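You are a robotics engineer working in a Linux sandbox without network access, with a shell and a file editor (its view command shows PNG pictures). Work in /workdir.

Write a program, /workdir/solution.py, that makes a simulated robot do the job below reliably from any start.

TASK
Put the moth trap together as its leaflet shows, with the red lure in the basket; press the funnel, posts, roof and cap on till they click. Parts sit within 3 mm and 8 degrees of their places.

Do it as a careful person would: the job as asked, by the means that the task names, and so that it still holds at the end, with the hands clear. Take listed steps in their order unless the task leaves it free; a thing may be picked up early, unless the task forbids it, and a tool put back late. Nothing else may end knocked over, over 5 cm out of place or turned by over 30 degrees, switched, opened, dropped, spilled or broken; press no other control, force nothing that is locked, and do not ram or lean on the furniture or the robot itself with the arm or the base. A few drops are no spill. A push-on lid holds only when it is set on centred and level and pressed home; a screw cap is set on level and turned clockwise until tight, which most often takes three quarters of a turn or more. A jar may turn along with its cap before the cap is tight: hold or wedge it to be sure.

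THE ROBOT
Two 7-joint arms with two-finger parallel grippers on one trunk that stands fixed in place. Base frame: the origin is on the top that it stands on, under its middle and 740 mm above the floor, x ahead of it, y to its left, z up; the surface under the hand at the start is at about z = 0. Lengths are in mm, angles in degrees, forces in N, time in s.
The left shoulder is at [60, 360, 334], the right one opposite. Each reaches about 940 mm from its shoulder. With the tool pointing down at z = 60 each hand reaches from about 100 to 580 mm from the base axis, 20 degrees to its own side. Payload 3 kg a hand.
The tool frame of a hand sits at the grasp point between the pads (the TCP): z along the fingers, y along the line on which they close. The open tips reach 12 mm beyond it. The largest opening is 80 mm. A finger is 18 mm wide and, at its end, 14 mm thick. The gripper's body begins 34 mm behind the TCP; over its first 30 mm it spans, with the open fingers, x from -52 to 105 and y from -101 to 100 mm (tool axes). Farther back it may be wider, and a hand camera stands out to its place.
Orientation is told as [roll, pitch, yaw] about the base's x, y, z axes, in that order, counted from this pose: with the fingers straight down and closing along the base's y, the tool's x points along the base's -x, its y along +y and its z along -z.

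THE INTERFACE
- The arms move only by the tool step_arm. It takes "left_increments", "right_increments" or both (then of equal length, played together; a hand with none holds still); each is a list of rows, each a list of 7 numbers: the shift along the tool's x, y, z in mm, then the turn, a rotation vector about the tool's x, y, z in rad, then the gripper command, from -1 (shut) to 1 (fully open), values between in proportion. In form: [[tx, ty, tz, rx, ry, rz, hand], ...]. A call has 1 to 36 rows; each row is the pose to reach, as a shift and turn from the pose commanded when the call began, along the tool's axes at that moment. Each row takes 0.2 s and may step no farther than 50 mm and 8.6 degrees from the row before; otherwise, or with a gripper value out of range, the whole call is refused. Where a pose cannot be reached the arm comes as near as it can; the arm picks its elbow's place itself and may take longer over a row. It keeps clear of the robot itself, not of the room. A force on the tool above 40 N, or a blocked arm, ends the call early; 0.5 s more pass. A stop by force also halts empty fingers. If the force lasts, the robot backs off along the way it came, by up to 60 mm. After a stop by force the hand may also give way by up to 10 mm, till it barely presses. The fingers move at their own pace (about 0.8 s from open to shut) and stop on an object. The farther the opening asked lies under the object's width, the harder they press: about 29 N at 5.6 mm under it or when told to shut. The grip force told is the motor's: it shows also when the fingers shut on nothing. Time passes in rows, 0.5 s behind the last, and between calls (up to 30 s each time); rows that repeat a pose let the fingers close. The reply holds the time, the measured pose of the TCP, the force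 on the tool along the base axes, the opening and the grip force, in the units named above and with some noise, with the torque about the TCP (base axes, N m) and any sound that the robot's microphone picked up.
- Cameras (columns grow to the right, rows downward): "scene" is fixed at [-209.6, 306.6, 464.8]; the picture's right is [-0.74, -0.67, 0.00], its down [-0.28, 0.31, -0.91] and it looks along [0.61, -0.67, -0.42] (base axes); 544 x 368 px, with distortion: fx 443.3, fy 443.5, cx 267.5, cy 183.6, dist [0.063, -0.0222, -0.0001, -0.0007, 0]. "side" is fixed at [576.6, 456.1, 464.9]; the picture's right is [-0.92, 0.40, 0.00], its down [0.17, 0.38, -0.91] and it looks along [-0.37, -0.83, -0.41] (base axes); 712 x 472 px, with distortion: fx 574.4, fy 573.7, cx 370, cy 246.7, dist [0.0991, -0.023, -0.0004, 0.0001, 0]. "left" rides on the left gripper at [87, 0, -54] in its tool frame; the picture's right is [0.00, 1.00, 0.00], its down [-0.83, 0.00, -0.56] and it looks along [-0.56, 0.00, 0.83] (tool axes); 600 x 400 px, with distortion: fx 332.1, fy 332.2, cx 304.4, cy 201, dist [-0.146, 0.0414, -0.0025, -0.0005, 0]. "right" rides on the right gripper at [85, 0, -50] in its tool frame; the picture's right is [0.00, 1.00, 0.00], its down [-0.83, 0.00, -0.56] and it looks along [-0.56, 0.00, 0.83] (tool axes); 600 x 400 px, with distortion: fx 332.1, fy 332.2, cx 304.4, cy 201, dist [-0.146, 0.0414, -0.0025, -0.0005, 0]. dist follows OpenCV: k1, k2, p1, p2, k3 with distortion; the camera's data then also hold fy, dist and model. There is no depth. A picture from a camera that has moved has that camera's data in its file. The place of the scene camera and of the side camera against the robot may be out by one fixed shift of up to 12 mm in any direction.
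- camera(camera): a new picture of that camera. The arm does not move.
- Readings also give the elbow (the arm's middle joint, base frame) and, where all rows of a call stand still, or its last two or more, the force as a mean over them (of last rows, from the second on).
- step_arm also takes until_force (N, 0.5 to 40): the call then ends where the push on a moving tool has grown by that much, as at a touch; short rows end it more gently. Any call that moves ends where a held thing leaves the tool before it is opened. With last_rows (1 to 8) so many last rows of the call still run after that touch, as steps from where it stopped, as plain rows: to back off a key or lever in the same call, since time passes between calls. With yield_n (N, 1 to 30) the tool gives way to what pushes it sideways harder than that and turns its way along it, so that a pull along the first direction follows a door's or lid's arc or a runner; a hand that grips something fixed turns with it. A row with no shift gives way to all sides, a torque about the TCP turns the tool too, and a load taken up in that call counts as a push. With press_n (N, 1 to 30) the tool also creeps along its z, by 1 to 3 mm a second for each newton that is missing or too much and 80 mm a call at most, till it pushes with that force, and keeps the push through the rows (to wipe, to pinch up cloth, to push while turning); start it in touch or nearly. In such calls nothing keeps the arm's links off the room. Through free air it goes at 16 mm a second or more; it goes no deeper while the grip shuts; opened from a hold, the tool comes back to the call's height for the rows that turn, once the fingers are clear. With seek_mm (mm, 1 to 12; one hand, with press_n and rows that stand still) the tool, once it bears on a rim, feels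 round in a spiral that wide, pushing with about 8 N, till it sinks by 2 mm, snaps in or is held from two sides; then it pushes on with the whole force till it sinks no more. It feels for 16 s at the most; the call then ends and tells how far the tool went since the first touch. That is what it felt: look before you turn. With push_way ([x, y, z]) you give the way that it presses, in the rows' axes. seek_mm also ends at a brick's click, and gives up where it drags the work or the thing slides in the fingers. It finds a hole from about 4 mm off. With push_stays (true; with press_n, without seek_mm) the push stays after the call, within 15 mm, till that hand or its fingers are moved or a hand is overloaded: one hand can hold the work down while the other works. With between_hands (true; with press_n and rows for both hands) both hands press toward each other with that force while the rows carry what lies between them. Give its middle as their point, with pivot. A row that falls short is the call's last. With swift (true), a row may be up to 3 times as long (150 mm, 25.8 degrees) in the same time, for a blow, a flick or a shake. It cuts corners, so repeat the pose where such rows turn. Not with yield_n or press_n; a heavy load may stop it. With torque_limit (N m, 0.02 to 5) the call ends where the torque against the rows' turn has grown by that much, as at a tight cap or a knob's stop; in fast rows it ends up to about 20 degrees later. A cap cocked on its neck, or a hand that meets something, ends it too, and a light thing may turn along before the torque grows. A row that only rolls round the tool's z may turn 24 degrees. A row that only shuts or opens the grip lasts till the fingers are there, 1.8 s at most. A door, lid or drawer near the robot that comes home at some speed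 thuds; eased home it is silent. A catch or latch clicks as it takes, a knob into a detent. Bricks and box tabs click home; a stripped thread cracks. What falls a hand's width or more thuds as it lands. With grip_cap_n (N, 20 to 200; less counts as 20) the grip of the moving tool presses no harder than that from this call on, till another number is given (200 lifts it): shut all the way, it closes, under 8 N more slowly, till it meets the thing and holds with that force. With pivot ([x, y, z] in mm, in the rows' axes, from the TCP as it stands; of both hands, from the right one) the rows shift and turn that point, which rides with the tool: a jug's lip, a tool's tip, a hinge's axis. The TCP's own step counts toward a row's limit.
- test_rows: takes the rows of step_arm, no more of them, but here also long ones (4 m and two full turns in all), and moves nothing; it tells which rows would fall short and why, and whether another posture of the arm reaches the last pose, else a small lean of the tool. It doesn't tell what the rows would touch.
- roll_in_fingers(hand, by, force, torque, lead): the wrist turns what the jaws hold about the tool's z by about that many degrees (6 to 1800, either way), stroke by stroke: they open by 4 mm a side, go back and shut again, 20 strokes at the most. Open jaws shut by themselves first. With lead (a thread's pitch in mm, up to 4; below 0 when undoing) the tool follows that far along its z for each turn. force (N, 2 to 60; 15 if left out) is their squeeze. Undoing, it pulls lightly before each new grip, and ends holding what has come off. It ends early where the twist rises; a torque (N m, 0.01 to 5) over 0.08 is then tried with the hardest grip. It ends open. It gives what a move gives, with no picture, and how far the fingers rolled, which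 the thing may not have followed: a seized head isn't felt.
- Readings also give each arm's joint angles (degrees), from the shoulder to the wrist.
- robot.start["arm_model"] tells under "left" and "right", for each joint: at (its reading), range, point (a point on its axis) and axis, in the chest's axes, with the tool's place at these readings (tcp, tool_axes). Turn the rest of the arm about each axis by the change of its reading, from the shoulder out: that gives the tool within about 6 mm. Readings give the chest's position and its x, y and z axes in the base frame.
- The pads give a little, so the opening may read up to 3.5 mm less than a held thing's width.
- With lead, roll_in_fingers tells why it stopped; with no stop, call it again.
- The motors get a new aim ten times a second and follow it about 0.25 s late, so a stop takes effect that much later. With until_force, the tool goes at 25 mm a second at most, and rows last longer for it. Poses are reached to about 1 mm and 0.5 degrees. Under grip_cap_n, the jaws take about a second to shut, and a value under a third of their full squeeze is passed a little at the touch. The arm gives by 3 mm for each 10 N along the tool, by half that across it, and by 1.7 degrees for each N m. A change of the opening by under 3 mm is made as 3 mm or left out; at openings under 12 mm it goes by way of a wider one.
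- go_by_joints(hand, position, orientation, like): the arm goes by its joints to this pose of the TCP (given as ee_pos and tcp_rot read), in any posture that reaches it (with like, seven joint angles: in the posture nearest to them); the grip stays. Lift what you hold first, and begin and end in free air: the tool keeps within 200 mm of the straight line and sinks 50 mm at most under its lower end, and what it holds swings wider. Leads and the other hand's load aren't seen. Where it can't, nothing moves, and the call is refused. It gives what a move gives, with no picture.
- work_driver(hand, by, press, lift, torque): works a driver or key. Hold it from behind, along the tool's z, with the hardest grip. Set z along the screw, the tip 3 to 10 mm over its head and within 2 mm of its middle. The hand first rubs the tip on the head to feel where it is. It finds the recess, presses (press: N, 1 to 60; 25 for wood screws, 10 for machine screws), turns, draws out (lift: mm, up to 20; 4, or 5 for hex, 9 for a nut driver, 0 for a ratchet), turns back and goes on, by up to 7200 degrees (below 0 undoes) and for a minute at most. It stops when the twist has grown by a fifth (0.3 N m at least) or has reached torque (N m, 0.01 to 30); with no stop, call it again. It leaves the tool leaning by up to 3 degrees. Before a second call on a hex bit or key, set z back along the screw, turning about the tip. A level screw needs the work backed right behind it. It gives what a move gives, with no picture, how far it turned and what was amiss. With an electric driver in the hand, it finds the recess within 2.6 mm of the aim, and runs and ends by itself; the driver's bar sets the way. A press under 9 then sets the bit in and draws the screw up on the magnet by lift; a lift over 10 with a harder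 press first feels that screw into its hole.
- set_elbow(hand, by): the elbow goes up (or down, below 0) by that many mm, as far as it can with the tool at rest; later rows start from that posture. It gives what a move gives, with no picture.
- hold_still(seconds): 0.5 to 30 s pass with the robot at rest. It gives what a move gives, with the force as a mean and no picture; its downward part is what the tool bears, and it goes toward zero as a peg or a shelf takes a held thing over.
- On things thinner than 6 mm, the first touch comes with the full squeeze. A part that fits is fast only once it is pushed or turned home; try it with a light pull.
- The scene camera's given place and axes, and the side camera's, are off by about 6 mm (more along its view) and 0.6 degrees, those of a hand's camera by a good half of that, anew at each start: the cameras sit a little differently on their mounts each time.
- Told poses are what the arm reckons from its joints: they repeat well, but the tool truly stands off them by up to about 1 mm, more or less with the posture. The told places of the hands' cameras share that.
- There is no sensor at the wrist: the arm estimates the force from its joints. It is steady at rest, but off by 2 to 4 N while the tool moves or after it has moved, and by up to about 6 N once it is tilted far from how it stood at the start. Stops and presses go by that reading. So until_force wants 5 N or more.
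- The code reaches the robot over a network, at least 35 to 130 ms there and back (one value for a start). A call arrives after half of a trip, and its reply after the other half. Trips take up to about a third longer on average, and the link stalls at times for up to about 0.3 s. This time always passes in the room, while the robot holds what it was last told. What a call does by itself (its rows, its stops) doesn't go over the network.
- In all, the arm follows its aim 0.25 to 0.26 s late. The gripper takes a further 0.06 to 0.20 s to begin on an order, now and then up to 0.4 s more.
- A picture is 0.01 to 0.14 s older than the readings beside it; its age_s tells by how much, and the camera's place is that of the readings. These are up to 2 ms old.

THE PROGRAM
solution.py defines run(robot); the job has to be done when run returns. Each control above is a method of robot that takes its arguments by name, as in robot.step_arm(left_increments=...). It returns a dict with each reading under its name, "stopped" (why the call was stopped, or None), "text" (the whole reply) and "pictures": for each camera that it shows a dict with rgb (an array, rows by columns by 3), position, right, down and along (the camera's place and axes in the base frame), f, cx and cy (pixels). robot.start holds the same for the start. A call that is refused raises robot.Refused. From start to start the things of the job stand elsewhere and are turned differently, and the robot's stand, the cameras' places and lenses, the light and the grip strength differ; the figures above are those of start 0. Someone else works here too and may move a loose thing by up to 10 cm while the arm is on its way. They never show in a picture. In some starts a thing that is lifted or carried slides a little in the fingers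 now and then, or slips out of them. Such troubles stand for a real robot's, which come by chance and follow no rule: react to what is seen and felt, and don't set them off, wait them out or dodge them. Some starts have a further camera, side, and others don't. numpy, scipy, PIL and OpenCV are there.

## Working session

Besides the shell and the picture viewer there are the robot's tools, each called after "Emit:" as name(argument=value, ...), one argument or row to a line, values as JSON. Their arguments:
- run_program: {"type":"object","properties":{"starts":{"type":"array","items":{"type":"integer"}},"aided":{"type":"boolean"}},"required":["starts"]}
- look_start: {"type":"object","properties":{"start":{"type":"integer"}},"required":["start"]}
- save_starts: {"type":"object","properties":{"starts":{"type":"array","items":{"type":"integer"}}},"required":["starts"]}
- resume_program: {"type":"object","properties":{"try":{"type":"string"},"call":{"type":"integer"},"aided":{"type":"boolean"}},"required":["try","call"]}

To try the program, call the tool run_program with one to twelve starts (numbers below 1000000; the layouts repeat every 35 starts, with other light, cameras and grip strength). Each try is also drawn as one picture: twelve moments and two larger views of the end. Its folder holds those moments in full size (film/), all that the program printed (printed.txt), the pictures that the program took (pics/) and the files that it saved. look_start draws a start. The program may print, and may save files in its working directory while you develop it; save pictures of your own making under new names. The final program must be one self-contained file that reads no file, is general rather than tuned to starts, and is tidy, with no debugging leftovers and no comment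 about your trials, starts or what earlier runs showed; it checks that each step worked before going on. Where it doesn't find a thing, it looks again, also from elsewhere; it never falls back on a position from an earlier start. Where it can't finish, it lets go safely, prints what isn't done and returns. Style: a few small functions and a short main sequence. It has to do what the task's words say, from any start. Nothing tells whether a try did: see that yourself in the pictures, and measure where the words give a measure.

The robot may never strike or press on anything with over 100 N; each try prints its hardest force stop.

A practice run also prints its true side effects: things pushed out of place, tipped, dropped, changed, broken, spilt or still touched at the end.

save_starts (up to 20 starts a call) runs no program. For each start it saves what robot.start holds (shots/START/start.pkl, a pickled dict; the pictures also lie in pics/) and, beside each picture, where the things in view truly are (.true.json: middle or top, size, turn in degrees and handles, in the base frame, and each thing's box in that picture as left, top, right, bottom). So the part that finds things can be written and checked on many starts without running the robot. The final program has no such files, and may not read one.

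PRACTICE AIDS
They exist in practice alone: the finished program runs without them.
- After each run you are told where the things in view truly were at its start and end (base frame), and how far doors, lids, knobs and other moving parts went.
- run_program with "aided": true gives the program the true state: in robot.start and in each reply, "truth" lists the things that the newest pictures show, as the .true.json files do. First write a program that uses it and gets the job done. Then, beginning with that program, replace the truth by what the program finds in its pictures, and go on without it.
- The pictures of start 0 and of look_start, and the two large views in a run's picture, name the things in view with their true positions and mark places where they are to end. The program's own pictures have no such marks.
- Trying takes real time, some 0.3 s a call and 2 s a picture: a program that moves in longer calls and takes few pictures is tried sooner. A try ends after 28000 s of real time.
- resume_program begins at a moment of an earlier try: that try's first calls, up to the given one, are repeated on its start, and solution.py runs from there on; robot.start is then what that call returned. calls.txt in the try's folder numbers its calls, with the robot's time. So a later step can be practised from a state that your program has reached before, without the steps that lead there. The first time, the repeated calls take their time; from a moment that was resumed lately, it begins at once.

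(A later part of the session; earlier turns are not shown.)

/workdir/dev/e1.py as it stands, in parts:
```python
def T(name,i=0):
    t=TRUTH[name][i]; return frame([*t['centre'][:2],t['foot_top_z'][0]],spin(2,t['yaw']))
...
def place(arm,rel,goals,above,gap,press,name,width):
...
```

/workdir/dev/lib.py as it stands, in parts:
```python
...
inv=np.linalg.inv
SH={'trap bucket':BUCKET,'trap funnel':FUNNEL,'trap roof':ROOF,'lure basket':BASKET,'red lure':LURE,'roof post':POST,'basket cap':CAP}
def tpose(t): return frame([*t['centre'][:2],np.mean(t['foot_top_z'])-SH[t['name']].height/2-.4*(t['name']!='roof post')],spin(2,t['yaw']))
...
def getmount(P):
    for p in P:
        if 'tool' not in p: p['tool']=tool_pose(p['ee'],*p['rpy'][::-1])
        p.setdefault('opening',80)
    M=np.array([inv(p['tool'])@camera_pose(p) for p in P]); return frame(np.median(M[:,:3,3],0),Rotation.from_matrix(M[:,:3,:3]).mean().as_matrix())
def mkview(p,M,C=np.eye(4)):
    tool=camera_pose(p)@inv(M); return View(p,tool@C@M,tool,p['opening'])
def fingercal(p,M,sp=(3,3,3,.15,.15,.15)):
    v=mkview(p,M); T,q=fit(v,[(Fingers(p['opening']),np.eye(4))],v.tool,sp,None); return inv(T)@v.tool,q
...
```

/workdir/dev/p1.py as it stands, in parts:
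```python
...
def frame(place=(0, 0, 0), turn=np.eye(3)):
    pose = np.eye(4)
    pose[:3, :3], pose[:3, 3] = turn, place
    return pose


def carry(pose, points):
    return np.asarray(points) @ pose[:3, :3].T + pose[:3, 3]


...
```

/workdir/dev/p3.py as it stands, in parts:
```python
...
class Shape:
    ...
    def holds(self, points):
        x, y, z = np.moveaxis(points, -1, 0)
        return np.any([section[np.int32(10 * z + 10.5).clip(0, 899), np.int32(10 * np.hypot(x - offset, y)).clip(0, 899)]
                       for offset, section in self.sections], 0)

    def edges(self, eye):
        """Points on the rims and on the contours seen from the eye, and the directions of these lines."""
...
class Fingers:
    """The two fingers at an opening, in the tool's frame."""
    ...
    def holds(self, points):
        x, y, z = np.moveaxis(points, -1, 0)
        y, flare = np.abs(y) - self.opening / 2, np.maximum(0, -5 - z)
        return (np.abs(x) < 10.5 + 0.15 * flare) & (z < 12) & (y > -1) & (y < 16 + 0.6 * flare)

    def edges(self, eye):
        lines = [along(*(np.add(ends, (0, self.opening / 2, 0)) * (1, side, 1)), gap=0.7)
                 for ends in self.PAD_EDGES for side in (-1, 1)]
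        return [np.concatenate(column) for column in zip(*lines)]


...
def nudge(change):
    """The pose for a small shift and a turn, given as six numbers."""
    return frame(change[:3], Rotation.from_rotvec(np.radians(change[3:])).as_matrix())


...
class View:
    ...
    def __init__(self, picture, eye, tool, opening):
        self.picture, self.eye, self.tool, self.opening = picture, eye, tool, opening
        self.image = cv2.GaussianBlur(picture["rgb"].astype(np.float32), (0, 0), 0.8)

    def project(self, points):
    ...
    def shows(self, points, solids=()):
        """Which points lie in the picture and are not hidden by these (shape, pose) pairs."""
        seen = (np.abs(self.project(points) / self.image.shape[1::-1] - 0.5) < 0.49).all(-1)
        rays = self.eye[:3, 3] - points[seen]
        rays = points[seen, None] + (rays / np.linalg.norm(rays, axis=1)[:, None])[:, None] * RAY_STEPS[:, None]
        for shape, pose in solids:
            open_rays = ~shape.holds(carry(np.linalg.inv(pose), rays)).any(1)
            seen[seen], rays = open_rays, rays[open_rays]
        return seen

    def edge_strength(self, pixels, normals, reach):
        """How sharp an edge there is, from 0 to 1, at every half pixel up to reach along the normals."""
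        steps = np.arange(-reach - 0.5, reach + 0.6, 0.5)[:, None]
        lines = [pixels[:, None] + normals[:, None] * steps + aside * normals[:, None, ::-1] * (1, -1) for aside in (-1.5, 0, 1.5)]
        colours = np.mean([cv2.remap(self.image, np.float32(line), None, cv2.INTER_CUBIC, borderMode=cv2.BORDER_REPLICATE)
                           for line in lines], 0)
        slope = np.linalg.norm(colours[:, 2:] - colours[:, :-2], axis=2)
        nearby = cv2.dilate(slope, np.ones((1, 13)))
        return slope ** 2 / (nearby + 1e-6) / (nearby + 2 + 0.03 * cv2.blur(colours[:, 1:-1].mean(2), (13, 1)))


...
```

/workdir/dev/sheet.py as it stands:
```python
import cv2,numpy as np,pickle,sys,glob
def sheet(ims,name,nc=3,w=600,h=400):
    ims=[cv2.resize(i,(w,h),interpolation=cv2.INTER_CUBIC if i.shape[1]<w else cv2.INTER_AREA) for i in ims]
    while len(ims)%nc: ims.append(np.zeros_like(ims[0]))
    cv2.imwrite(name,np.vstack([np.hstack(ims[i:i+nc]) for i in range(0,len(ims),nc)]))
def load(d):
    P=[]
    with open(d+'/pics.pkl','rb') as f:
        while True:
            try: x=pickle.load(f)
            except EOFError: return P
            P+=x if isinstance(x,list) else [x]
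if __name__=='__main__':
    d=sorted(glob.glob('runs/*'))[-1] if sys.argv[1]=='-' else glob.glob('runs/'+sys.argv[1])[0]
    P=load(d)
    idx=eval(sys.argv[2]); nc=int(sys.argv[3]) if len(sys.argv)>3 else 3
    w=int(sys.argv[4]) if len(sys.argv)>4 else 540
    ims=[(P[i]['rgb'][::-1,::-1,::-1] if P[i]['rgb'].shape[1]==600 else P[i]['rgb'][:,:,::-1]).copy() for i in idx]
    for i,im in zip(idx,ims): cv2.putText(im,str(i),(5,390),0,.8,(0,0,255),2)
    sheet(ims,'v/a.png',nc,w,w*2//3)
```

```bash
cd /workdir; python3 - <<'E'
s=open('dev/p3.py').read()
a=s.index("    def edge_strength(self")
s=s[:a]+'''

def edge_maps(rgb):
    """How sharp an edge lies at each pixel, from 0 to 1, in one picture for each of eight directions."""
    image = cv2.GaussianBlur(np.float32(rgb), (0, 0), 0.8)
    across, down = (cv2.Sobel(image, -1, *order, scale=1 / 8) for order in ((1, 0), (0, 1)))
    grain = 1.5 + 0.025 * cv2.blur(image.mean(2), (9, 9))
    maps = []
    for angle in np.arange(8) * np.pi / 8:
        way = np.array([np.cos(angle), np.sin(angle)])
        offsets = np.stack(np.meshgrid(*[np.arange(-3, 4)] * 2), -1)
        beside, ahead = offsets @ (-way[1], way[0]), offsets @ way
        stroke = np.exp(-(ahead / 2.5) ** 2 - (beside / 0.5) ** 2)
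        slope = np.linalg.norm(cv2.filter2D(np.float32(way[0] * down - way[1] * across), -1, stroke / stroke.sum()), axis=2)
        nearby = cv2.dilate(slope, np.ones((7, 7)))
        maps.append(slope ** 2 / (nearby + 1e-6) / (nearby + grain))
    return np.concatenate(maps)


RAY_STEPS = np.r_[np.arange(1, 20, 0.7), np.arange(20, 190, 1.7)]


def fit(view, bodies, pose, spread, hiding=()):
    """Lays (shape, relative pose) bodies onto the picture's edges, from a pose that is known to within spread.

    Gives the pose and how well the edges agree, from 0 to 1. With hiding=None every edge counts as seen.
    """
    rng, spread = np.random.default_rng(0), np.array(spread, float)
    change, quality = np.zeros(6), 0.0
    for scope, count, blurs in ((1.3, 8000, (2, 1, 1)), (0.25, 800, (1, 1, 0, 0)), (0.08, 400, (0, 0, 0, 0, 0))):
        now = pose @ nudge(change)
        lines = [(shape.edges(carry(np.linalg.inv(now @ place), view.eye[:3, 3])), place) for shape, place in bodies]
        points = np.concatenate([carry(place, line[0]) for line, place in lines])
        ways = np.concatenate([line[1] @ place[:3, :3].T for line, place in lines])
        solids = [] if hiding is None else [(Fingers(view.opening), view.tool), *hiding, *((s, now @ p) for s, p in bodies)]
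        seen = np.flatnonzero(view.shows(carry(now, points), solids))
        if len(seen) < 25:
            return pose, 0.0
        seen = rng.permutation(seen)[:200 if scope > 1 else 600]
        points, pixels = points[seen], view.project(carry(now, points[seen]))
        across, down = (view.project(carry(now, points + 0.01 * ways[seen])) - pixels).T
        slopes = np.array([view.project(carry(pose @ nudge(change + 0.01 * unit), points)) - pixels for unit in np.eye(6)]) / 0.01
        pixels[:, 1] += np.round(np.arctan2(down, across) * 8 / np.pi) % 8 * len(view.picture["rgb"])
        trials = rng.normal(size=(count, 6)) * spread * scope
        for blur in blurs:
            at = np.float32(pixels + np.tensordot(trials, slopes, 1))
            agreement = cv2.remap(view.edges[blur], at, None, cv2.INTER_LINEAR if blur else cv2.INTER_CUBIC).mean(1)
            best = np.argsort((((trials + change) / spread) ** 2).sum(1) - 200 * agreement)[:20]
            step, quality = trials[best[0]], agreement[best[0]]
            scatter = rng.normal(size=(400, 20)) @ (trials[best] - trials[best].mean(0)) / 7
            trials = np.r_[trials[best], np.repeat(trials[best], 20, 0) + scatter]
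        change += step
    return pose @ nudge(change), quality
'''
s=s.replace("""        self.image = cv2.GaussianBlur(picture["rgb"].astype(np.float32), (0, 0), 0.8)
""","""        sharp = edge_maps(picture["rgb"])
        self.edges = [sharp, cv2.GaussianBlur(sharp, (0, 0), 1) * 1.3, cv2.GaussianBlur(sharp, (0, 0), 2) * 2]
""").replace("self.image.shape[1::-1]",'self.picture["rgb"].shape[1::-1]')
open('dev/p3.py','w').write(s)
E
python3 dev/t5.py
```

```text
[1.86 7.12 3.35 0.13 0.18 0.04] 0.7988134
[ 1.86  7.13  3.36  0.14 -0.28  0.01] 0.86172616
[ 1.96  7.06  3.34  0.04 -0.08 -0.16] 0.6883582
[ 1.89  7.1   3.36  0.06 -0.12 -0.06] 0.79858255
[ 1.91  7.08  3.32  0.05  0.02 -0.08] 0.77596
[ 1.88  7.09  3.34  0.05 -0.07 -0.09] 0.7941312
2 trap bucket [ 0.4  -0.4  -0.37  0.45  0.    0.58] sd [0.05 0.03 0.06 0.  ] bad 0 0.03
5 trap bucket [ 0.81 -0.44 -0.28  0.41  0.    0.64] sd [0.02 0.03 0.02 0.  ] bad 0 0.04
11 trap bucket [ 1.05  0.54 -0.19  0.43  0.    0.64] sd [0.01 0.03 0.04 0.  ] bad 0 0.04
12 trap funnel [-0.14  0.62 -0.16  0.25 -0.04  0.61] sd [0.05 0.05 0.04 0.07] bad 0 0.06
13 trap funnel [-0.04  0.42 -0.32  0.32  0.25  0.57] sd [0.05 0.03 0.02 0.05] bad 0 0.05
20 trap funnel [ 0.08 -0.34 -0.06  0.18 -0.02  0.63] sd [0.03 0.04 0.04 0.01] bad 0 0.06
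22 roof post [-0.4   0.57 -0.7   0.11  0.    0.46] sd [0.22 0.06 0.18 0.  ] bad 0 0.04
23 roof post [-0.26  0.41 -0.55  0.15  0.    0.41] sd [0.22 0.05 0.14 0.  ] bad 0 0.03
32 roof post [ 0.97  0.37 -0.85  0.24  0.    0.49] sd [0.11 0.1  0.13 0.  ] bad 0 0.04
33 roof post [ 0.11 -0.21 -0.26  0.3   0.    0.38] sd [0.21 0.23 0.1  0.  ] bad 0 0.03
44 trap roof [ 0.4  -0.05  0.06  0.23 -0.48  0.53] sd [0.   0.02 0.03 0.01] bad 0 0.06
45 trap roof [-0.09 -0.29  0.    0.37 -0.4   0.54] sd [0.01 0.04 0.04 0.01] bad 0 0.06
54 trap roof [ 0.03 -0.69 -0.78  0.24 -0.41  0.47] sd [0.03 0.01 0.04 0.06] bad 0 0.07
57 lure basket [-0.44  0.49 -0.03  0.05  0.    0.55] sd [0.07 0.07 0.13 0.  ] bad 0 0.03
58 lure basket [-0.02 -0.27 -0.13  0.23  0.    0.47] sd [1.96 2.68 0.14 0.  ] bad 1 0.03
67 red lure [-1.09 -0.16 -0.44  0.19  0.    0.74] sd [0.08 0.07 0.16 0.  ] bad 0 0.02
68 red lure [-0.86 -0.4  -0.39  0.16  0.    0.58] sd [0.05 0.05 0.05 0.  ] bad 0 0.01
75 basket cap [-0.55  0.   -0.49  0.14  0.    0.59] sd [0.08 0.02 0.09 0.  ] bad 0 0.02
76 basket cap [ 0.85  0.01 -0.87  0.15  0.    0.48] sd [0.07 0.02 0.03 0.  ] bad 0 0.02
26 roof post [ 0.11  0.6  -0.34  0.08  0.    0.47] sd [0.05 0.04 0.06 0.  ] bad 0 0.03
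61 lure basket [-0.05  0.15  0.12  0.16  0.    0.52] sd [0.05 0.04 0.06 0.  ] bad 0 0.03
71 red lure [-0.59  0.12 -0.59  0.1   0.    0.6 ] sd [0.07 0.06 0.08 0.  ] bad 0 0.01
79 basket cap [ 0.31  0.69 -0.56  0.07  0.    0.55] sd [0.03 0.08 0.06 0.  ] bad 0 0.02
48 trap roof [-0.23 -0.45 -0.05  0.41 -0.32  0.48] sd [0.03 0.02 0.04 0.01] bad 0 0.06
```

```bash
cd /workdir; cat > dev/t6.py <<'E'
from lib import *
rng=np.random.default_rng(0); D={}; ims=[]
for d in sorted(glob.glob('runs/007*')):
    P=load(d); M=getmount(P); C,q=fingercal(P[0],M,(4,4,4,.15,.15,.15)); V=[mkview(p,M,C) for p in P]
    def col(v,X):
        X=X[v.shows(X,[(Fingers(80),v.tool)])]; u=v.project(X).round().astype(int); return np.log(cv2.blur(v.picture['rgb'].astype(np.float32),(3,3))+4)[u[:,1],u[:,0]]
    G=np.stack(np.meshgrid(np.arange(200,440,8),np.arange(-500,100,8),0),-1).reshape(-1,3).astype(float)
    W=[np.median(col(v,G),0) for v in V]; print(d,np.exp(np.median(W,0)).round(),np.array(W)[:,1].round(2),(np.array(W)[:,2]-np.array(W)[:,1]).round(2),(np.array(W)[:,0]-np.array(W)[:,1]).round(2))
    w=np.median(W,0)
    for v,p in zip(V,P):
        D.setdefault('table',[]).append(col(v,G)-w)
        py=[t for q in P for t in q['truth'] if t['name']=='roof post'][0]['centre']
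        D.setdefault('wall',[]).append(col(v,np.c_[rng.uniform(200,450,100),np.full(100,py[1]-300),rng.uniform(10,100,100)])-w)
        for t in p['truth']:
            if t['name'] in SH:
                s=SH[t['name']]; X=rng.uniform([-s.radius,-s.radius,15*(s is POST)],[s.radius,s.radius,s.height],(2000,3)); X=X[s.holds(X)][:100]; D.setdefault(t['name'],[]).append(col(v,carry(tpose(t),X))-w)
            if t['name']=='cracked barrel': D.setdefault(t['name'],[]).append(col(v,np.array(t['centre'])+rng.uniform([-5,-5,-30],[5,5,40],(50,3)))-w)
for k,c in D.items():
    c=np.concatenate(c); f=np.c_[c[:,0]-c[:,1],c[:,2]-c[:,1],c[:,1]]; pr=np.percentile(f,[5,25,50,75,95],axis=0).T; print('%-14s'%k,'R/G',pr[0],'B/G',pr[1],'G',pr[2])
E
python3 dev/t6.py
```

```text
runs/007_start14 [91. 85. 65.] [4.55 4.47 4.57 4.36 4.41 4.33] [-0.22 -0.25 -0.26 -0.26 -0.28 -0.27] [0.07 0.08 0.05 0.07 0.06 0.07]
runs/007_start2 [114. 114.  91.] [4.96 4.75 4.77 4.72 4.68 4.68] [-0.19 -0.2  -0.23 -0.22 -0.22 -0.2 ] [ 0.04  0.03 -0.03  0.01 -0.02  0.03]
runs/007_start29 [90. 89. 73.] [4.57 4.53 4.54 4.45 4.4  4.45] [-0.17 -0.19 -0.2  -0.24 -0.24 -0.21] [0.   0.   0.   0.   0.   0.01]
runs/007_start32 [117. 115.  90.] [4.78 4.77 4.84 4.58 4.71 4.69] [-0.22 -0.24 -0.24 -0.24 -0.24 -0.23] [ 0.02  0.02 -0.02  0.02 -0.01  0.04]
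runs/007_start40 [119. 104.  77.] [4.75 4.69 4.69 4.52 4.49 4.61] [-0.29 -0.3  -0.32 -0.3  -0.32 -0.28] [0.14 0.15 0.12 0.14 0.13 0.14]
runs/007_start58 [108.  98.  80.] [4.7  4.58 4.66 4.46 4.55 4.6 ] [-0.18 -0.2  -0.21 -0.24 -0.23 -0.21] [0.09 0.09 0.08 0.08 0.06 0.09]
runs/007_start61 [95. 91. 73.] [4.55 4.5  4.55 4.42 4.52 4.47] [-0.2  -0.2  -0.2  -0.25 -0.24 -0.23] [0.05 0.05 0.05 0.05 0.05 0.05]
runs/007_start68 [113. 104.  82.] [4.75 4.62 4.76 4.58 4.66 4.64] [-0.22 -0.24 -0.25 -0.24 -0.25 -0.22] [0.1  0.09 0.07 0.08 0.06 0.09]
runs/007_start77 [114. 115.  95.] [4.88 4.83 4.82 4.57 4.65 4.67] [-0.16 -0.17 -0.2  -0.22 -0.22 -0.19] [ 0.01  0.01 -0.04  0.01 -0.01  0.02]
runs/007_start86 [116. 109.  81.] [4.75 4.77 4.76 4.6  4.58 4.63] [-0.28 -0.31 -0.3  -0.3  -0.32 -0.29] [0.07 0.07 0.05 0.06 0.05 0.07]
runs/007_start9 [107. 106.  90.] [4.7  4.66 4.78 4.56 4.64 4.66] [-0.13 -0.18 -0.13 -0.16 -0.17 -0.14] [-0.01  0.02 -0.    0.01  0.   -0.  ]
runs/007_start97 [109. 105.  80.] [4.77 4.66 4.71 4.64 4.65 4.54] [-0.21 -0.27 -0.27 -0.29 -0.29 -0.27] [0.03 0.04 0.04 0.02 0.03 0.04]
table          R/G [-0.28 -0.01  0.    0.03  0.18] B/G [-0.33 -0.03  0.02  0.06  0.08] G [-0.5  -0.16  0.    0.16  0.35]
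wall           R/G [0.1  0.13 0.14 0.15 0.17] B/G [-0.48 -0.45 -0.43 -0.41 -0.13] G [-0.16 -0.04  0.05  0.13  0.32]
trap bucket    R/G [0.01 0.03 0.05 0.07 0.09] B/G [-0.15 -0.06 -0.02  0.03  0.08] G [-0.31 -0.03  0.15  0.37  0.62]
lure basket    R/G [0.01 0.03 0.04 0.06 0.09] B/G [-0.16 -0.03  0.01  0.05  0.08] G [-0.68 -0.2   0.17  0.38  0.55]
red lure       R/G [0.17 0.63 0.91 1.06 1.17] B/G [-0.41 -0.28 -0.16 -0.06  0.02] G [-1.52 -1.24 -0.92 -0.63 -0.3 ]
trap funnel    R/G [0.13 0.18 0.21 0.26 0.32] B/G [-2.73 -1.63 -1.   -0.76 -0.49] G [-0.23  0.1   0.38  0.54  0.65]
roof post      R/G [-0.59 -0.42 -0.27 -0.14  0.05] B/G [-0.49 -0.4  -0.31 -0.2  -0.08] G [-0.89 -0.74 -0.6  -0.38 -0.05]
trap roof      R/G [-0.53 -0.42 -0.33 -0.25  0.04] B/G [-0.36 -0.24 -0.16 -0.09  0.02] G [-0.71 -0.27 -0.1   0.02  0.18]
basket cap     R/G [0.12 0.2  0.22 0.24 0.28] B/G [-2.19 -1.61 -1.15 -0.82 -0.34] G [-0.36  0.01  0.21  0.36  0.52]
cracked barrel R/G [0.05 0.26 0.3  0.33 0.44] B/G [-0.63 -0.55 -0.38 -0.24  0.09] G [-2.93 -0.97 -0.78 -0.52 -0.2 ]
```

```bash
cd /workdir; cat > dev/t7.py <<'E'
from lib import *
XS,YS=np.arange(-60,640,3.),np.arange(-800,480,3.)
G=np.stack(np.meshgrid(XS,YS,0,indexing='ij'),-1)[:,:,0]
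ims=[]
for d in ['runs/007_start14','runs/007_start2','runs/007_start77','runs/007_start40']:
    P=load(d); M=getmount(P); C,q=fingercal(P[0],M,(4,4,4,.15,.15,.15)); V=[mkview(p,M,C) for p in P]
    L=[]
    for v in V:
        im=np.log(cv2.blur(v.picture['rgb'].astype(np.float32),(3,3))+4); im[275:,:200]=np.nan; im[275:,410:]=np.nan
        pl=cv2.remap(im,np.float32(v.project(G)),None,cv2.INTER_LINEAR,borderValue=(np.nan,)*3)
        L.append(pl-np.nanmedian(pl[(XS>200)&(XS<440)][:,(YS>-500)&(YS<100)],(0,1)))
    L=np.array(L); m=np.nanmedian(L,0); sd=np.nanmax(L[...,1],0)-np.nanmin(L[...,1],0)
    ims.append(np.nan_to_num(np.clip(np.exp(m)*110,0,255)).astype(np.uint8)[::-1,::-1,::-1])
    print(d,[(t['name'],t['centre']) for t in P[-1]['truth'] if t['name'] not in SH])
sheet(ims,'v/a.png',2,854,468)
E
python3 dev/t7.py 2>&1 | grep -v -i warn
```

```text
  L=np.array(L); m=np.nanmedian(L,0); sd=np.nanmax(L[...,1],0)-np.nanmin(L[...,1],0)
runs/007_start14 [('dosing cup', [354.0, 320.0, 185.0]), ('lock ring', [354.0, 320.0, 159.0]), ('cracked barrel', [329.0, 135.0, 58.0]), ('hand sprayer', [354.0, 319.0, 79.0])]
runs/007_start2 [('dosing cup', [304.0, 320.0, 185.0]), ('cracked barrel', [279.0, 135.0, 58.0]), ('lock ring', [304.0, 320.0, 159.0]), ('hand sprayer', [304.0, 319.0, 79.0]), ('leaflet', [563.0, 320.0, 133.0])]
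runs/007_start77 [('dosing cup', [304.0, 370.0, 185.0]), ('cracked barrel', [279.0, 185.0, 58.0]), ('hand sprayer', [304.0, 369.0, 79.0]), ('leaflet', [563.0, 370.0, 133.0])]
runs/007_start40 [('dosing cup', [354.0, 270.0, 185.0]), ('lock ring', [354.0, 270.0, 159.0]), ('cracked barrel', [329.0, 85.0, 58.0]), ('hand sprayer', [354.0, 269.0, 79.0])]
```

View /workdir/v/a.png

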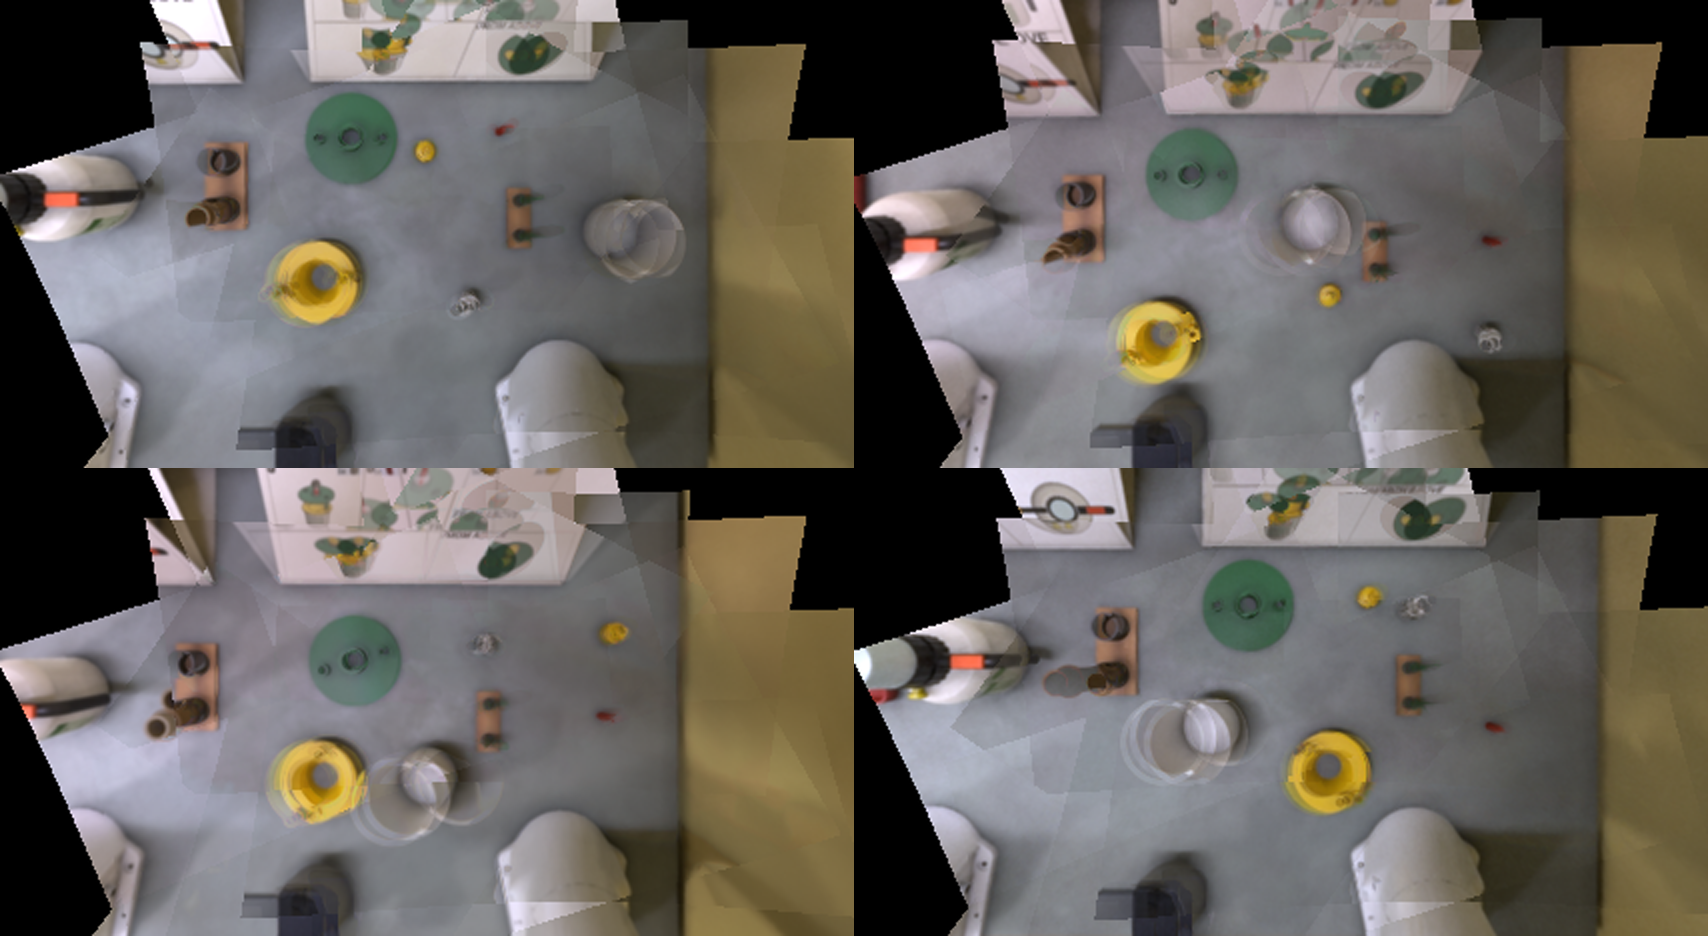

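```bash
cd /workdir; cat > dev/p4.py <<'E'


# ---------------------------------------------------------------- finding things on the table

CELL = 3.0
TABLE = np.stack(np.meshgrid(np.arange(-45, 620, CELL), np.arange(-800, 420, CELL), 0.0, indexing="ij"), -1)[:, :, 0]
TABLE_X, TABLE_Y = TABLE[:, 0, 0], TABLE[0, :, 1]


def from_above(view, image, height=0.0, every=1):
    """An image of the view, redrawn on the table's grid as if it lay at this height."""
    return cv2.remap(np.float32(image), np.float32(view.project(TABLE[::every, ::every] + (0, 0, height))), None, cv2.INTER_LINEAR)


def uncovered(view, solids):
    """1 at the pixels that neither the fingers nor these (shape, pose) pairs cover."""
    mask = np.ones(view.picture["rgb"].shape[:2], np.uint8)
    finger = np.array([(x, view.opening / 2 + y, z) for x in (-11, 12) for y, z in ((-1, 12), (16, 12), (-1, -20), (36, -30))])
    hulls = [carry(view.tool, finger * (1, side, 1)) for side in (-1, 1)]
    hulls += [carry(pose, shape.edges(np.array([1e3, 0, 0]))[0]) for shape, pose in solids]
    for points in hulls:
        if view.shows(points).any():
            cv2.fillConvexPoly(mask, cv2.convexHull(np.int32(view.project(points).clip(-3000, 3000))), 0)
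    return cv2.erode(mask, np.ones((7, 7)))


def log_colours(view):
    return np.log(cv2.blur(np.float32(view.picture["rgb"]), (3, 3)) + 4)


def table_colour(views):
    """The usual log colour of the stretch of table ahead of the arm."""
    points = TABLE[(TABLE_X > 200) & (TABLE_X < 440)][::4, (TABLE_Y > -500) & (TABLE_Y < 100)].reshape(-1, 3)
    pixels = [np.int32(view.project(points[view.shows(points)])) for view in views]
    return np.median(np.concatenate([log_colours(view)[at[:, 1], at[:, 0]] for view, at in zip(views, pixels)]), 0)


def likeness(view, grey, colour):
    """How much each pixel looks like a colour, from 0 to 1, where the table has the log colour grey."""
    red, light, blue = np.moveaxis(log_colours(view) - grey, 2, 0)
    red, blue = red - light, blue - light
    neutral = np.minimum(0.2 - np.abs(red), 0.35 + blue) / 0.1
    return {"yellow": np.minimum(-0.45 - blue, 0.5 - red) / 0.2, "green": (-0.06 - red) / 0.15, "red": (red - 0.45) / 0.25,
            "white": np.minimum(neutral, 0.4 + light / 1.3), "grey": np.minimum(neutral, (0.6 - np.abs(light)) / 0.1)}[colour].clip(0, 1)


def likely_places(views, grey, shape, colour, rests, known, allowed):
    """The poses, best first, at which a body in one of its rest poses is filled with its colour and ringed by another."""
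    masks = [uncovered(view, known) for view in views]
    images = [np.dstack([likeness(view, grey, colour) * mask, mask]) for view, mask in zip(views, masks)]
    low, high = np.percentile(carry(rests[0], shape.edges(np.array([1e3, 0, 0]))[0])[:, 2], (0, 100))
    heights = high - np.array([2, 0.3 * (high - low), 0.5 * (high - low), 0.8 * (high - low)])
    span = CELL * np.arange(-30, 31)
    scores = np.zeros((len(rests),) + allowed.shape)
    for height in heights:
        total = sum(from_above(view, image, height) for view, image in zip(views, images))
        plane = np.stack(np.meshgrid(span, span, height, indexing="ij"), -1)[:, :, 0]
        for score, rest in zip(scores, rests):
            inside = shape.holds(carry(np.linalg.inv(rest), plane))
            away = cv2.distanceTransform(np.uint8(~inside), cv2.DIST_L2, 3) * CELL
            fill, ring = (cv2.filter2D(total, -1, kernel / kernel.sum()) for kernel in (inside, (away > 5) & (away < 14)))
            share = [both[..., 0] / (both[..., 1] + 1e-3) for both in (fill, ring)]
            score += (share[0] - share[1]) * np.minimum(fill[..., 1], ring[..., 1]).clip(0, 0.7) / 0.7 / len(heights)
    best = np.float32(scores.max(0) * allowed)
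    peaks = np.argwhere((best == cv2.dilate(best, np.ones((7, 7)))) & (best > max(0.03, 0.3 * best.max())))
    peaks = sorted(map(tuple, peaks), key=lambda cell: -best[cell])[:6]
    return [(frame(TABLE[cell]) @ rests[scores[:, cell[0], cell[1]].argmax()], best[cell]) for cell in peaks]


def survey_room(views, grey):
    """The y of the wall's foot and the x of the leaflet's foot: where the grey of the table ends."""
    masks = [uncovered(view, []) for view in views]
    total = sum(from_above(view, np.dstack([(log_colours(view) - grey) * mask[..., None], mask])) for view, mask in zip(views, masks))
    red, light, blue = np.moveaxis(total[..., :3] / (total[..., 3:] + 1e-3), 2, 0)
    steps = [np.median((blue - red)[(TABLE_X > 200) & (TABLE_X < 450)], 0), np.median(light[:, (TABLE_Y > -400) & (TABLE_Y < -100)], 1)]
    steps = [np.convolve(profile, [1, 1, 1, 0, -1, -1, -1], "same") for profile in steps]
    return TABLE_Y[np.argmax(steps[0] * (TABLE_Y < -450))], TABLE_X[np.argmax(steps[1] * (TABLE_X > 380) * (TABLE_X < 600))]


def clutter_heights(views, grey, known):
    """On every third cell of the grid, how high something other than the known parts may stand."""
    images = []
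    for view in views:
        mask = uncovered(view, known)
        smooth = view.edges[0].reshape(8, *mask.shape).max(0) < 0.45
        calm = cv2.erode(np.uint8(smooth & (likeness(view, grey, "grey") > 0.3)), np.ones((3, 3)))
        _, patches, sizes, _ = cv2.connectedComponentsWithStats(calm, connectivity=4)
        images.append(np.dstack([calm * mask * (sizes[patches, 4] > 3000), mask]))
    standing, heights = True, 0
    for height in range(0, 260, 10):
        bare, seen = np.moveaxis(sum(from_above(view, image, height, 3) for view, image in zip(views, images)), 2, 0)
        standing = standing & (bare < 0.5) & ((seen > 0.5) | (height > 0))
        heights = heights + 10 * standing
    return heights
E
cat > dev/t8.py <<'E'
from lib import *
ims=[]; COL={'trap funnel':'yellow','trap roof':'green','trap bucket':'white','roof post':'green','lure basket':'white','red lure':'red','basket cap':'yellow'}
for d in sorted(glob.glob('runs/007*')):
    P=load(d); M=getmount(P); C,q=fingercal(P[0],M,(4,4,4,.15,.15,.15)); V=[mkview(p,M,C) for p in P]; t0=time.time()
    TR={}
    for p in P:
        for t in p['truth']:
            if t['name'] in SH: TR[(t['name'],t['centre'][0])]=t
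    grey=table_colour(V); wall,leaf=survey_room(V,grey); py=min(t['centre'] for t in TR.values() if t['name']=='roof post'); print(d,'wall',wall-py[1],'leaf',leaf-py[0])
    allowed=(TABLE[...,0]<leaf-5)&(TABLE[...,1]>wall+5)&(TABLE[...,1]<250)&(np.hypot(TABLE[...,0]-50,TABLE[...,1]+360)>85)
    known=[]
    for n in list(COL)+['roof post']:
        s=SH[n]; c=likely_places(V,grey,s,COL[n],[frame((0,0,4*(s is POST)))],known,allowed)
        err=[min(np.hypot(*(T[:2,3]-t['centre'][:2])) for t in TR.values() if t['name']==n) for T,_ in c]
        if not c or err[0]>4 or len(c)>1 and c[1][1]>.6*c[0][1] and err[1]>5: print('  ',n,[(round(float(x[1]),2),round(e)) for x,e in zip(c,err)])
        known.append((s,c[int(np.argmax(np.array(err)<6))][0]))
    H=clutter_heights(V,grey,known); H=H*(TABLE[::3,::3,0]>160)*(TABLE[::3,::3,0]<leaf-10)*(TABLE[::3,::3,1]>wall+15)
    ims.append(cv2.applyColorMap(np.uint8(np.where(H>0,H*.85+30,0))[::-1,::-1],cv2.COLORMAP_TURBO).repeat(4,0).repeat(4,1)); print('   ',round(time.time()-t0,1),'s')
sheet(ims,'v/a.png',3,544,296)
E
python3 dev/t8.py
```

```text
runs/007_start14 wall -281.0 leaf 231.0
   trap roof [(0.31, 4), (0.25, 49), (0.24, 51), (0.24, 51), (0.24, 45), (0.24, 51)]
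   lure basket [(0.19, 4), (0.13, 428), (0.12, 469), (0.11, 139), (0.1, 332), (0.1, 242)]
    2.0 s
runs/007_start2 wall -287.0 leaf 233.0
   trap funnel [(0.3, 5), (0.1, 250)]
   trap roof [(0.32, 3), (0.25, 48), (0.25, 47), (0.24, 42), (0.24, 51), (0.24, 49)]
   lure basket [(0.22, 4), (0.15, 651), (0.11, 226), (0.11, 599), (0.1, 259), (0.1, 348)]
    1.9 s
runs/007_start29 wall -286.0 leaf 228.0
   trap roof [(0.3, 4), (0.25, 45), (0.25, 44), (0.25, 53), (0.25, 52), (0.24, 50)]
   trap bucket [(0.16, 3), (0.1, 607), (0.05, 581), (0.05, 557)]
   roof post [(0.67, 4), (0.65, 3)]
   lure basket [(0.14, 267), (0.13, 4), (0.13, 255), (0.12, 462), (0.11, 182), (0.11, 454)]
   red lure [(0.76, 4)]
    1.9 s
runs/007_start32 wall -284.0 leaf 230.0
   trap roof [(0.31, 1), (0.27, 44), (0.26, 50), (0.26, 48), (0.25, 45), (0.25, 46)]
   lure basket [(0.25, 4), (0.17, 588), (0.12, 283), (0.12, 298), (0.11, 545), (0.11, 240)]
    1.9 s
runs/007_start40 wall -285.0 leaf 237.0
   trap roof [(0.3, 4), (0.26, 51), (0.25, 48), (0.25, 45), (0.24, 51), (0.24, 47)]
   lure basket [(0.2, 4), (0.14, 483), (0.14, 428), (0.12, 457), (0.11, 593), (0.11, 102)]
    1.9 s
runs/007_start58 wall -286.0 leaf 237.0
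   trap funnel [(0.33, 4), (0.17, 26), (0.11, 509)]
   trap roof [(0.31, 2), (0.26, 49), (0.25, 51), (0.25, 43), (0.24, 51), (0.24, 47)]
   trap bucket [(0.17, 1), (0.12, 637), (0.05, 598), (0.05, 580)]
   lure basket [(0.2, 1), (0.19, 349), (0.11, 399), (0.11, 284), (0.1, 238), (0.1, 377)]
    1.9 s
runs/007_start61 wall -283.0 leaf 234.0
   trap roof [(0.3, 1), (0.25, 51), (0.24, 50), (0.24, 49), (0.23, 47), (0.23, 47)]
   lure basket [(0.16, 453), (0.16, 2), (0.15, 348), (0.13, 422), (0.11, 272), (0.11, 180)]
    1.9 s
runs/007_start68 wall -286.0 leaf 234.0
   trap funnel [(0.29, 5), (0.11, 484), (0.1, 514), (0.09, 356)]
   trap roof [(0.3, 3), (0.26, 49), (0.25, 46), (0.24, 48), (0.23, 43), (0.22, 46)]
   trap bucket [(0.15, 1), (0.1, 384), (0.05, 332), (0.05, 218), (0.05, 350)]
   lure basket [(0.21, 3), (0.13, 538), (0.11, 534), (0.11, 227), (0.11, 421), (0.1, 315)]
   basket cap [(0.69, 5), (0.33, 535), (0.27, 451), (0.23, 415), (0.22, 563)]
    1.9 s
runs/007_start77 wall -289.0 leaf 230.0
   trap funnel [(0.3, 4), (0.1, 536), (0.09, 268)]
   trap roof [(0.32, 4), (0.27, 41), (0.26, 47), (0.25, 47), (0.25, 44), (0.25, 51)]
   trap bucket [(0.15, 5), (0.08, 454), (0.05, 413), (0.05, 477)]
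   lure basket [(0.17, 4), (0.14, 446), (0.11, 404), (0.11, 458), (0.1, 94), (0.1, 455)]
   basket cap [(0.64, 7), (0.32, 388), (0.29, 426), (0.22, 634), (0.21, 325)]
   roof post [(0.5, 4)]
    1.9 s
runs/007_start86 wall -286.0 leaf 231.0
   trap roof [(0.3, 3), (0.26, 49), (0.25, 50), (0.24, 44), (0.24, 52), (0.24, 43)]
    2.1 s
runs/007_start9 wall -287.0 leaf 237.0
   trap funnel [(0.35, 5), (0.12, 434), (0.11, 46)]
   trap roof [(0.3, 3), (0.26, 46), (0.25, 52), (0.24, 53), (0.24, 50), (0.24, 47)]
   trap bucket [(0.16, 4), (0.05, 296), (0.05, 598)]
   lure basket [(0.21, 615), (0.21, 755), (0.19, 774), (0.19, 828), (0.19, 5), (0.15, 412)]
   roof post [(0.67, 4), (0.24, 179)]
    2.0 s
runs/007_start97 wall -286.0 leaf 237.0
   trap funnel [(0.3, 6)]
   trap roof [(0.3, 2), (0.24, 49), (0.23, 52), (0.22, 51), (0.22, 45), (0.21, 53)]
   trap bucket [(0.16, 2), (0.12, 616), (0.06, 426), (0.05, 585), (0.05, 567)]
   lure basket [(0.16, 2), (0.15, 460), (0.14, 329), (0.1, 441), (0.1, 173), (0.09, 271)]
    2.0 s
```

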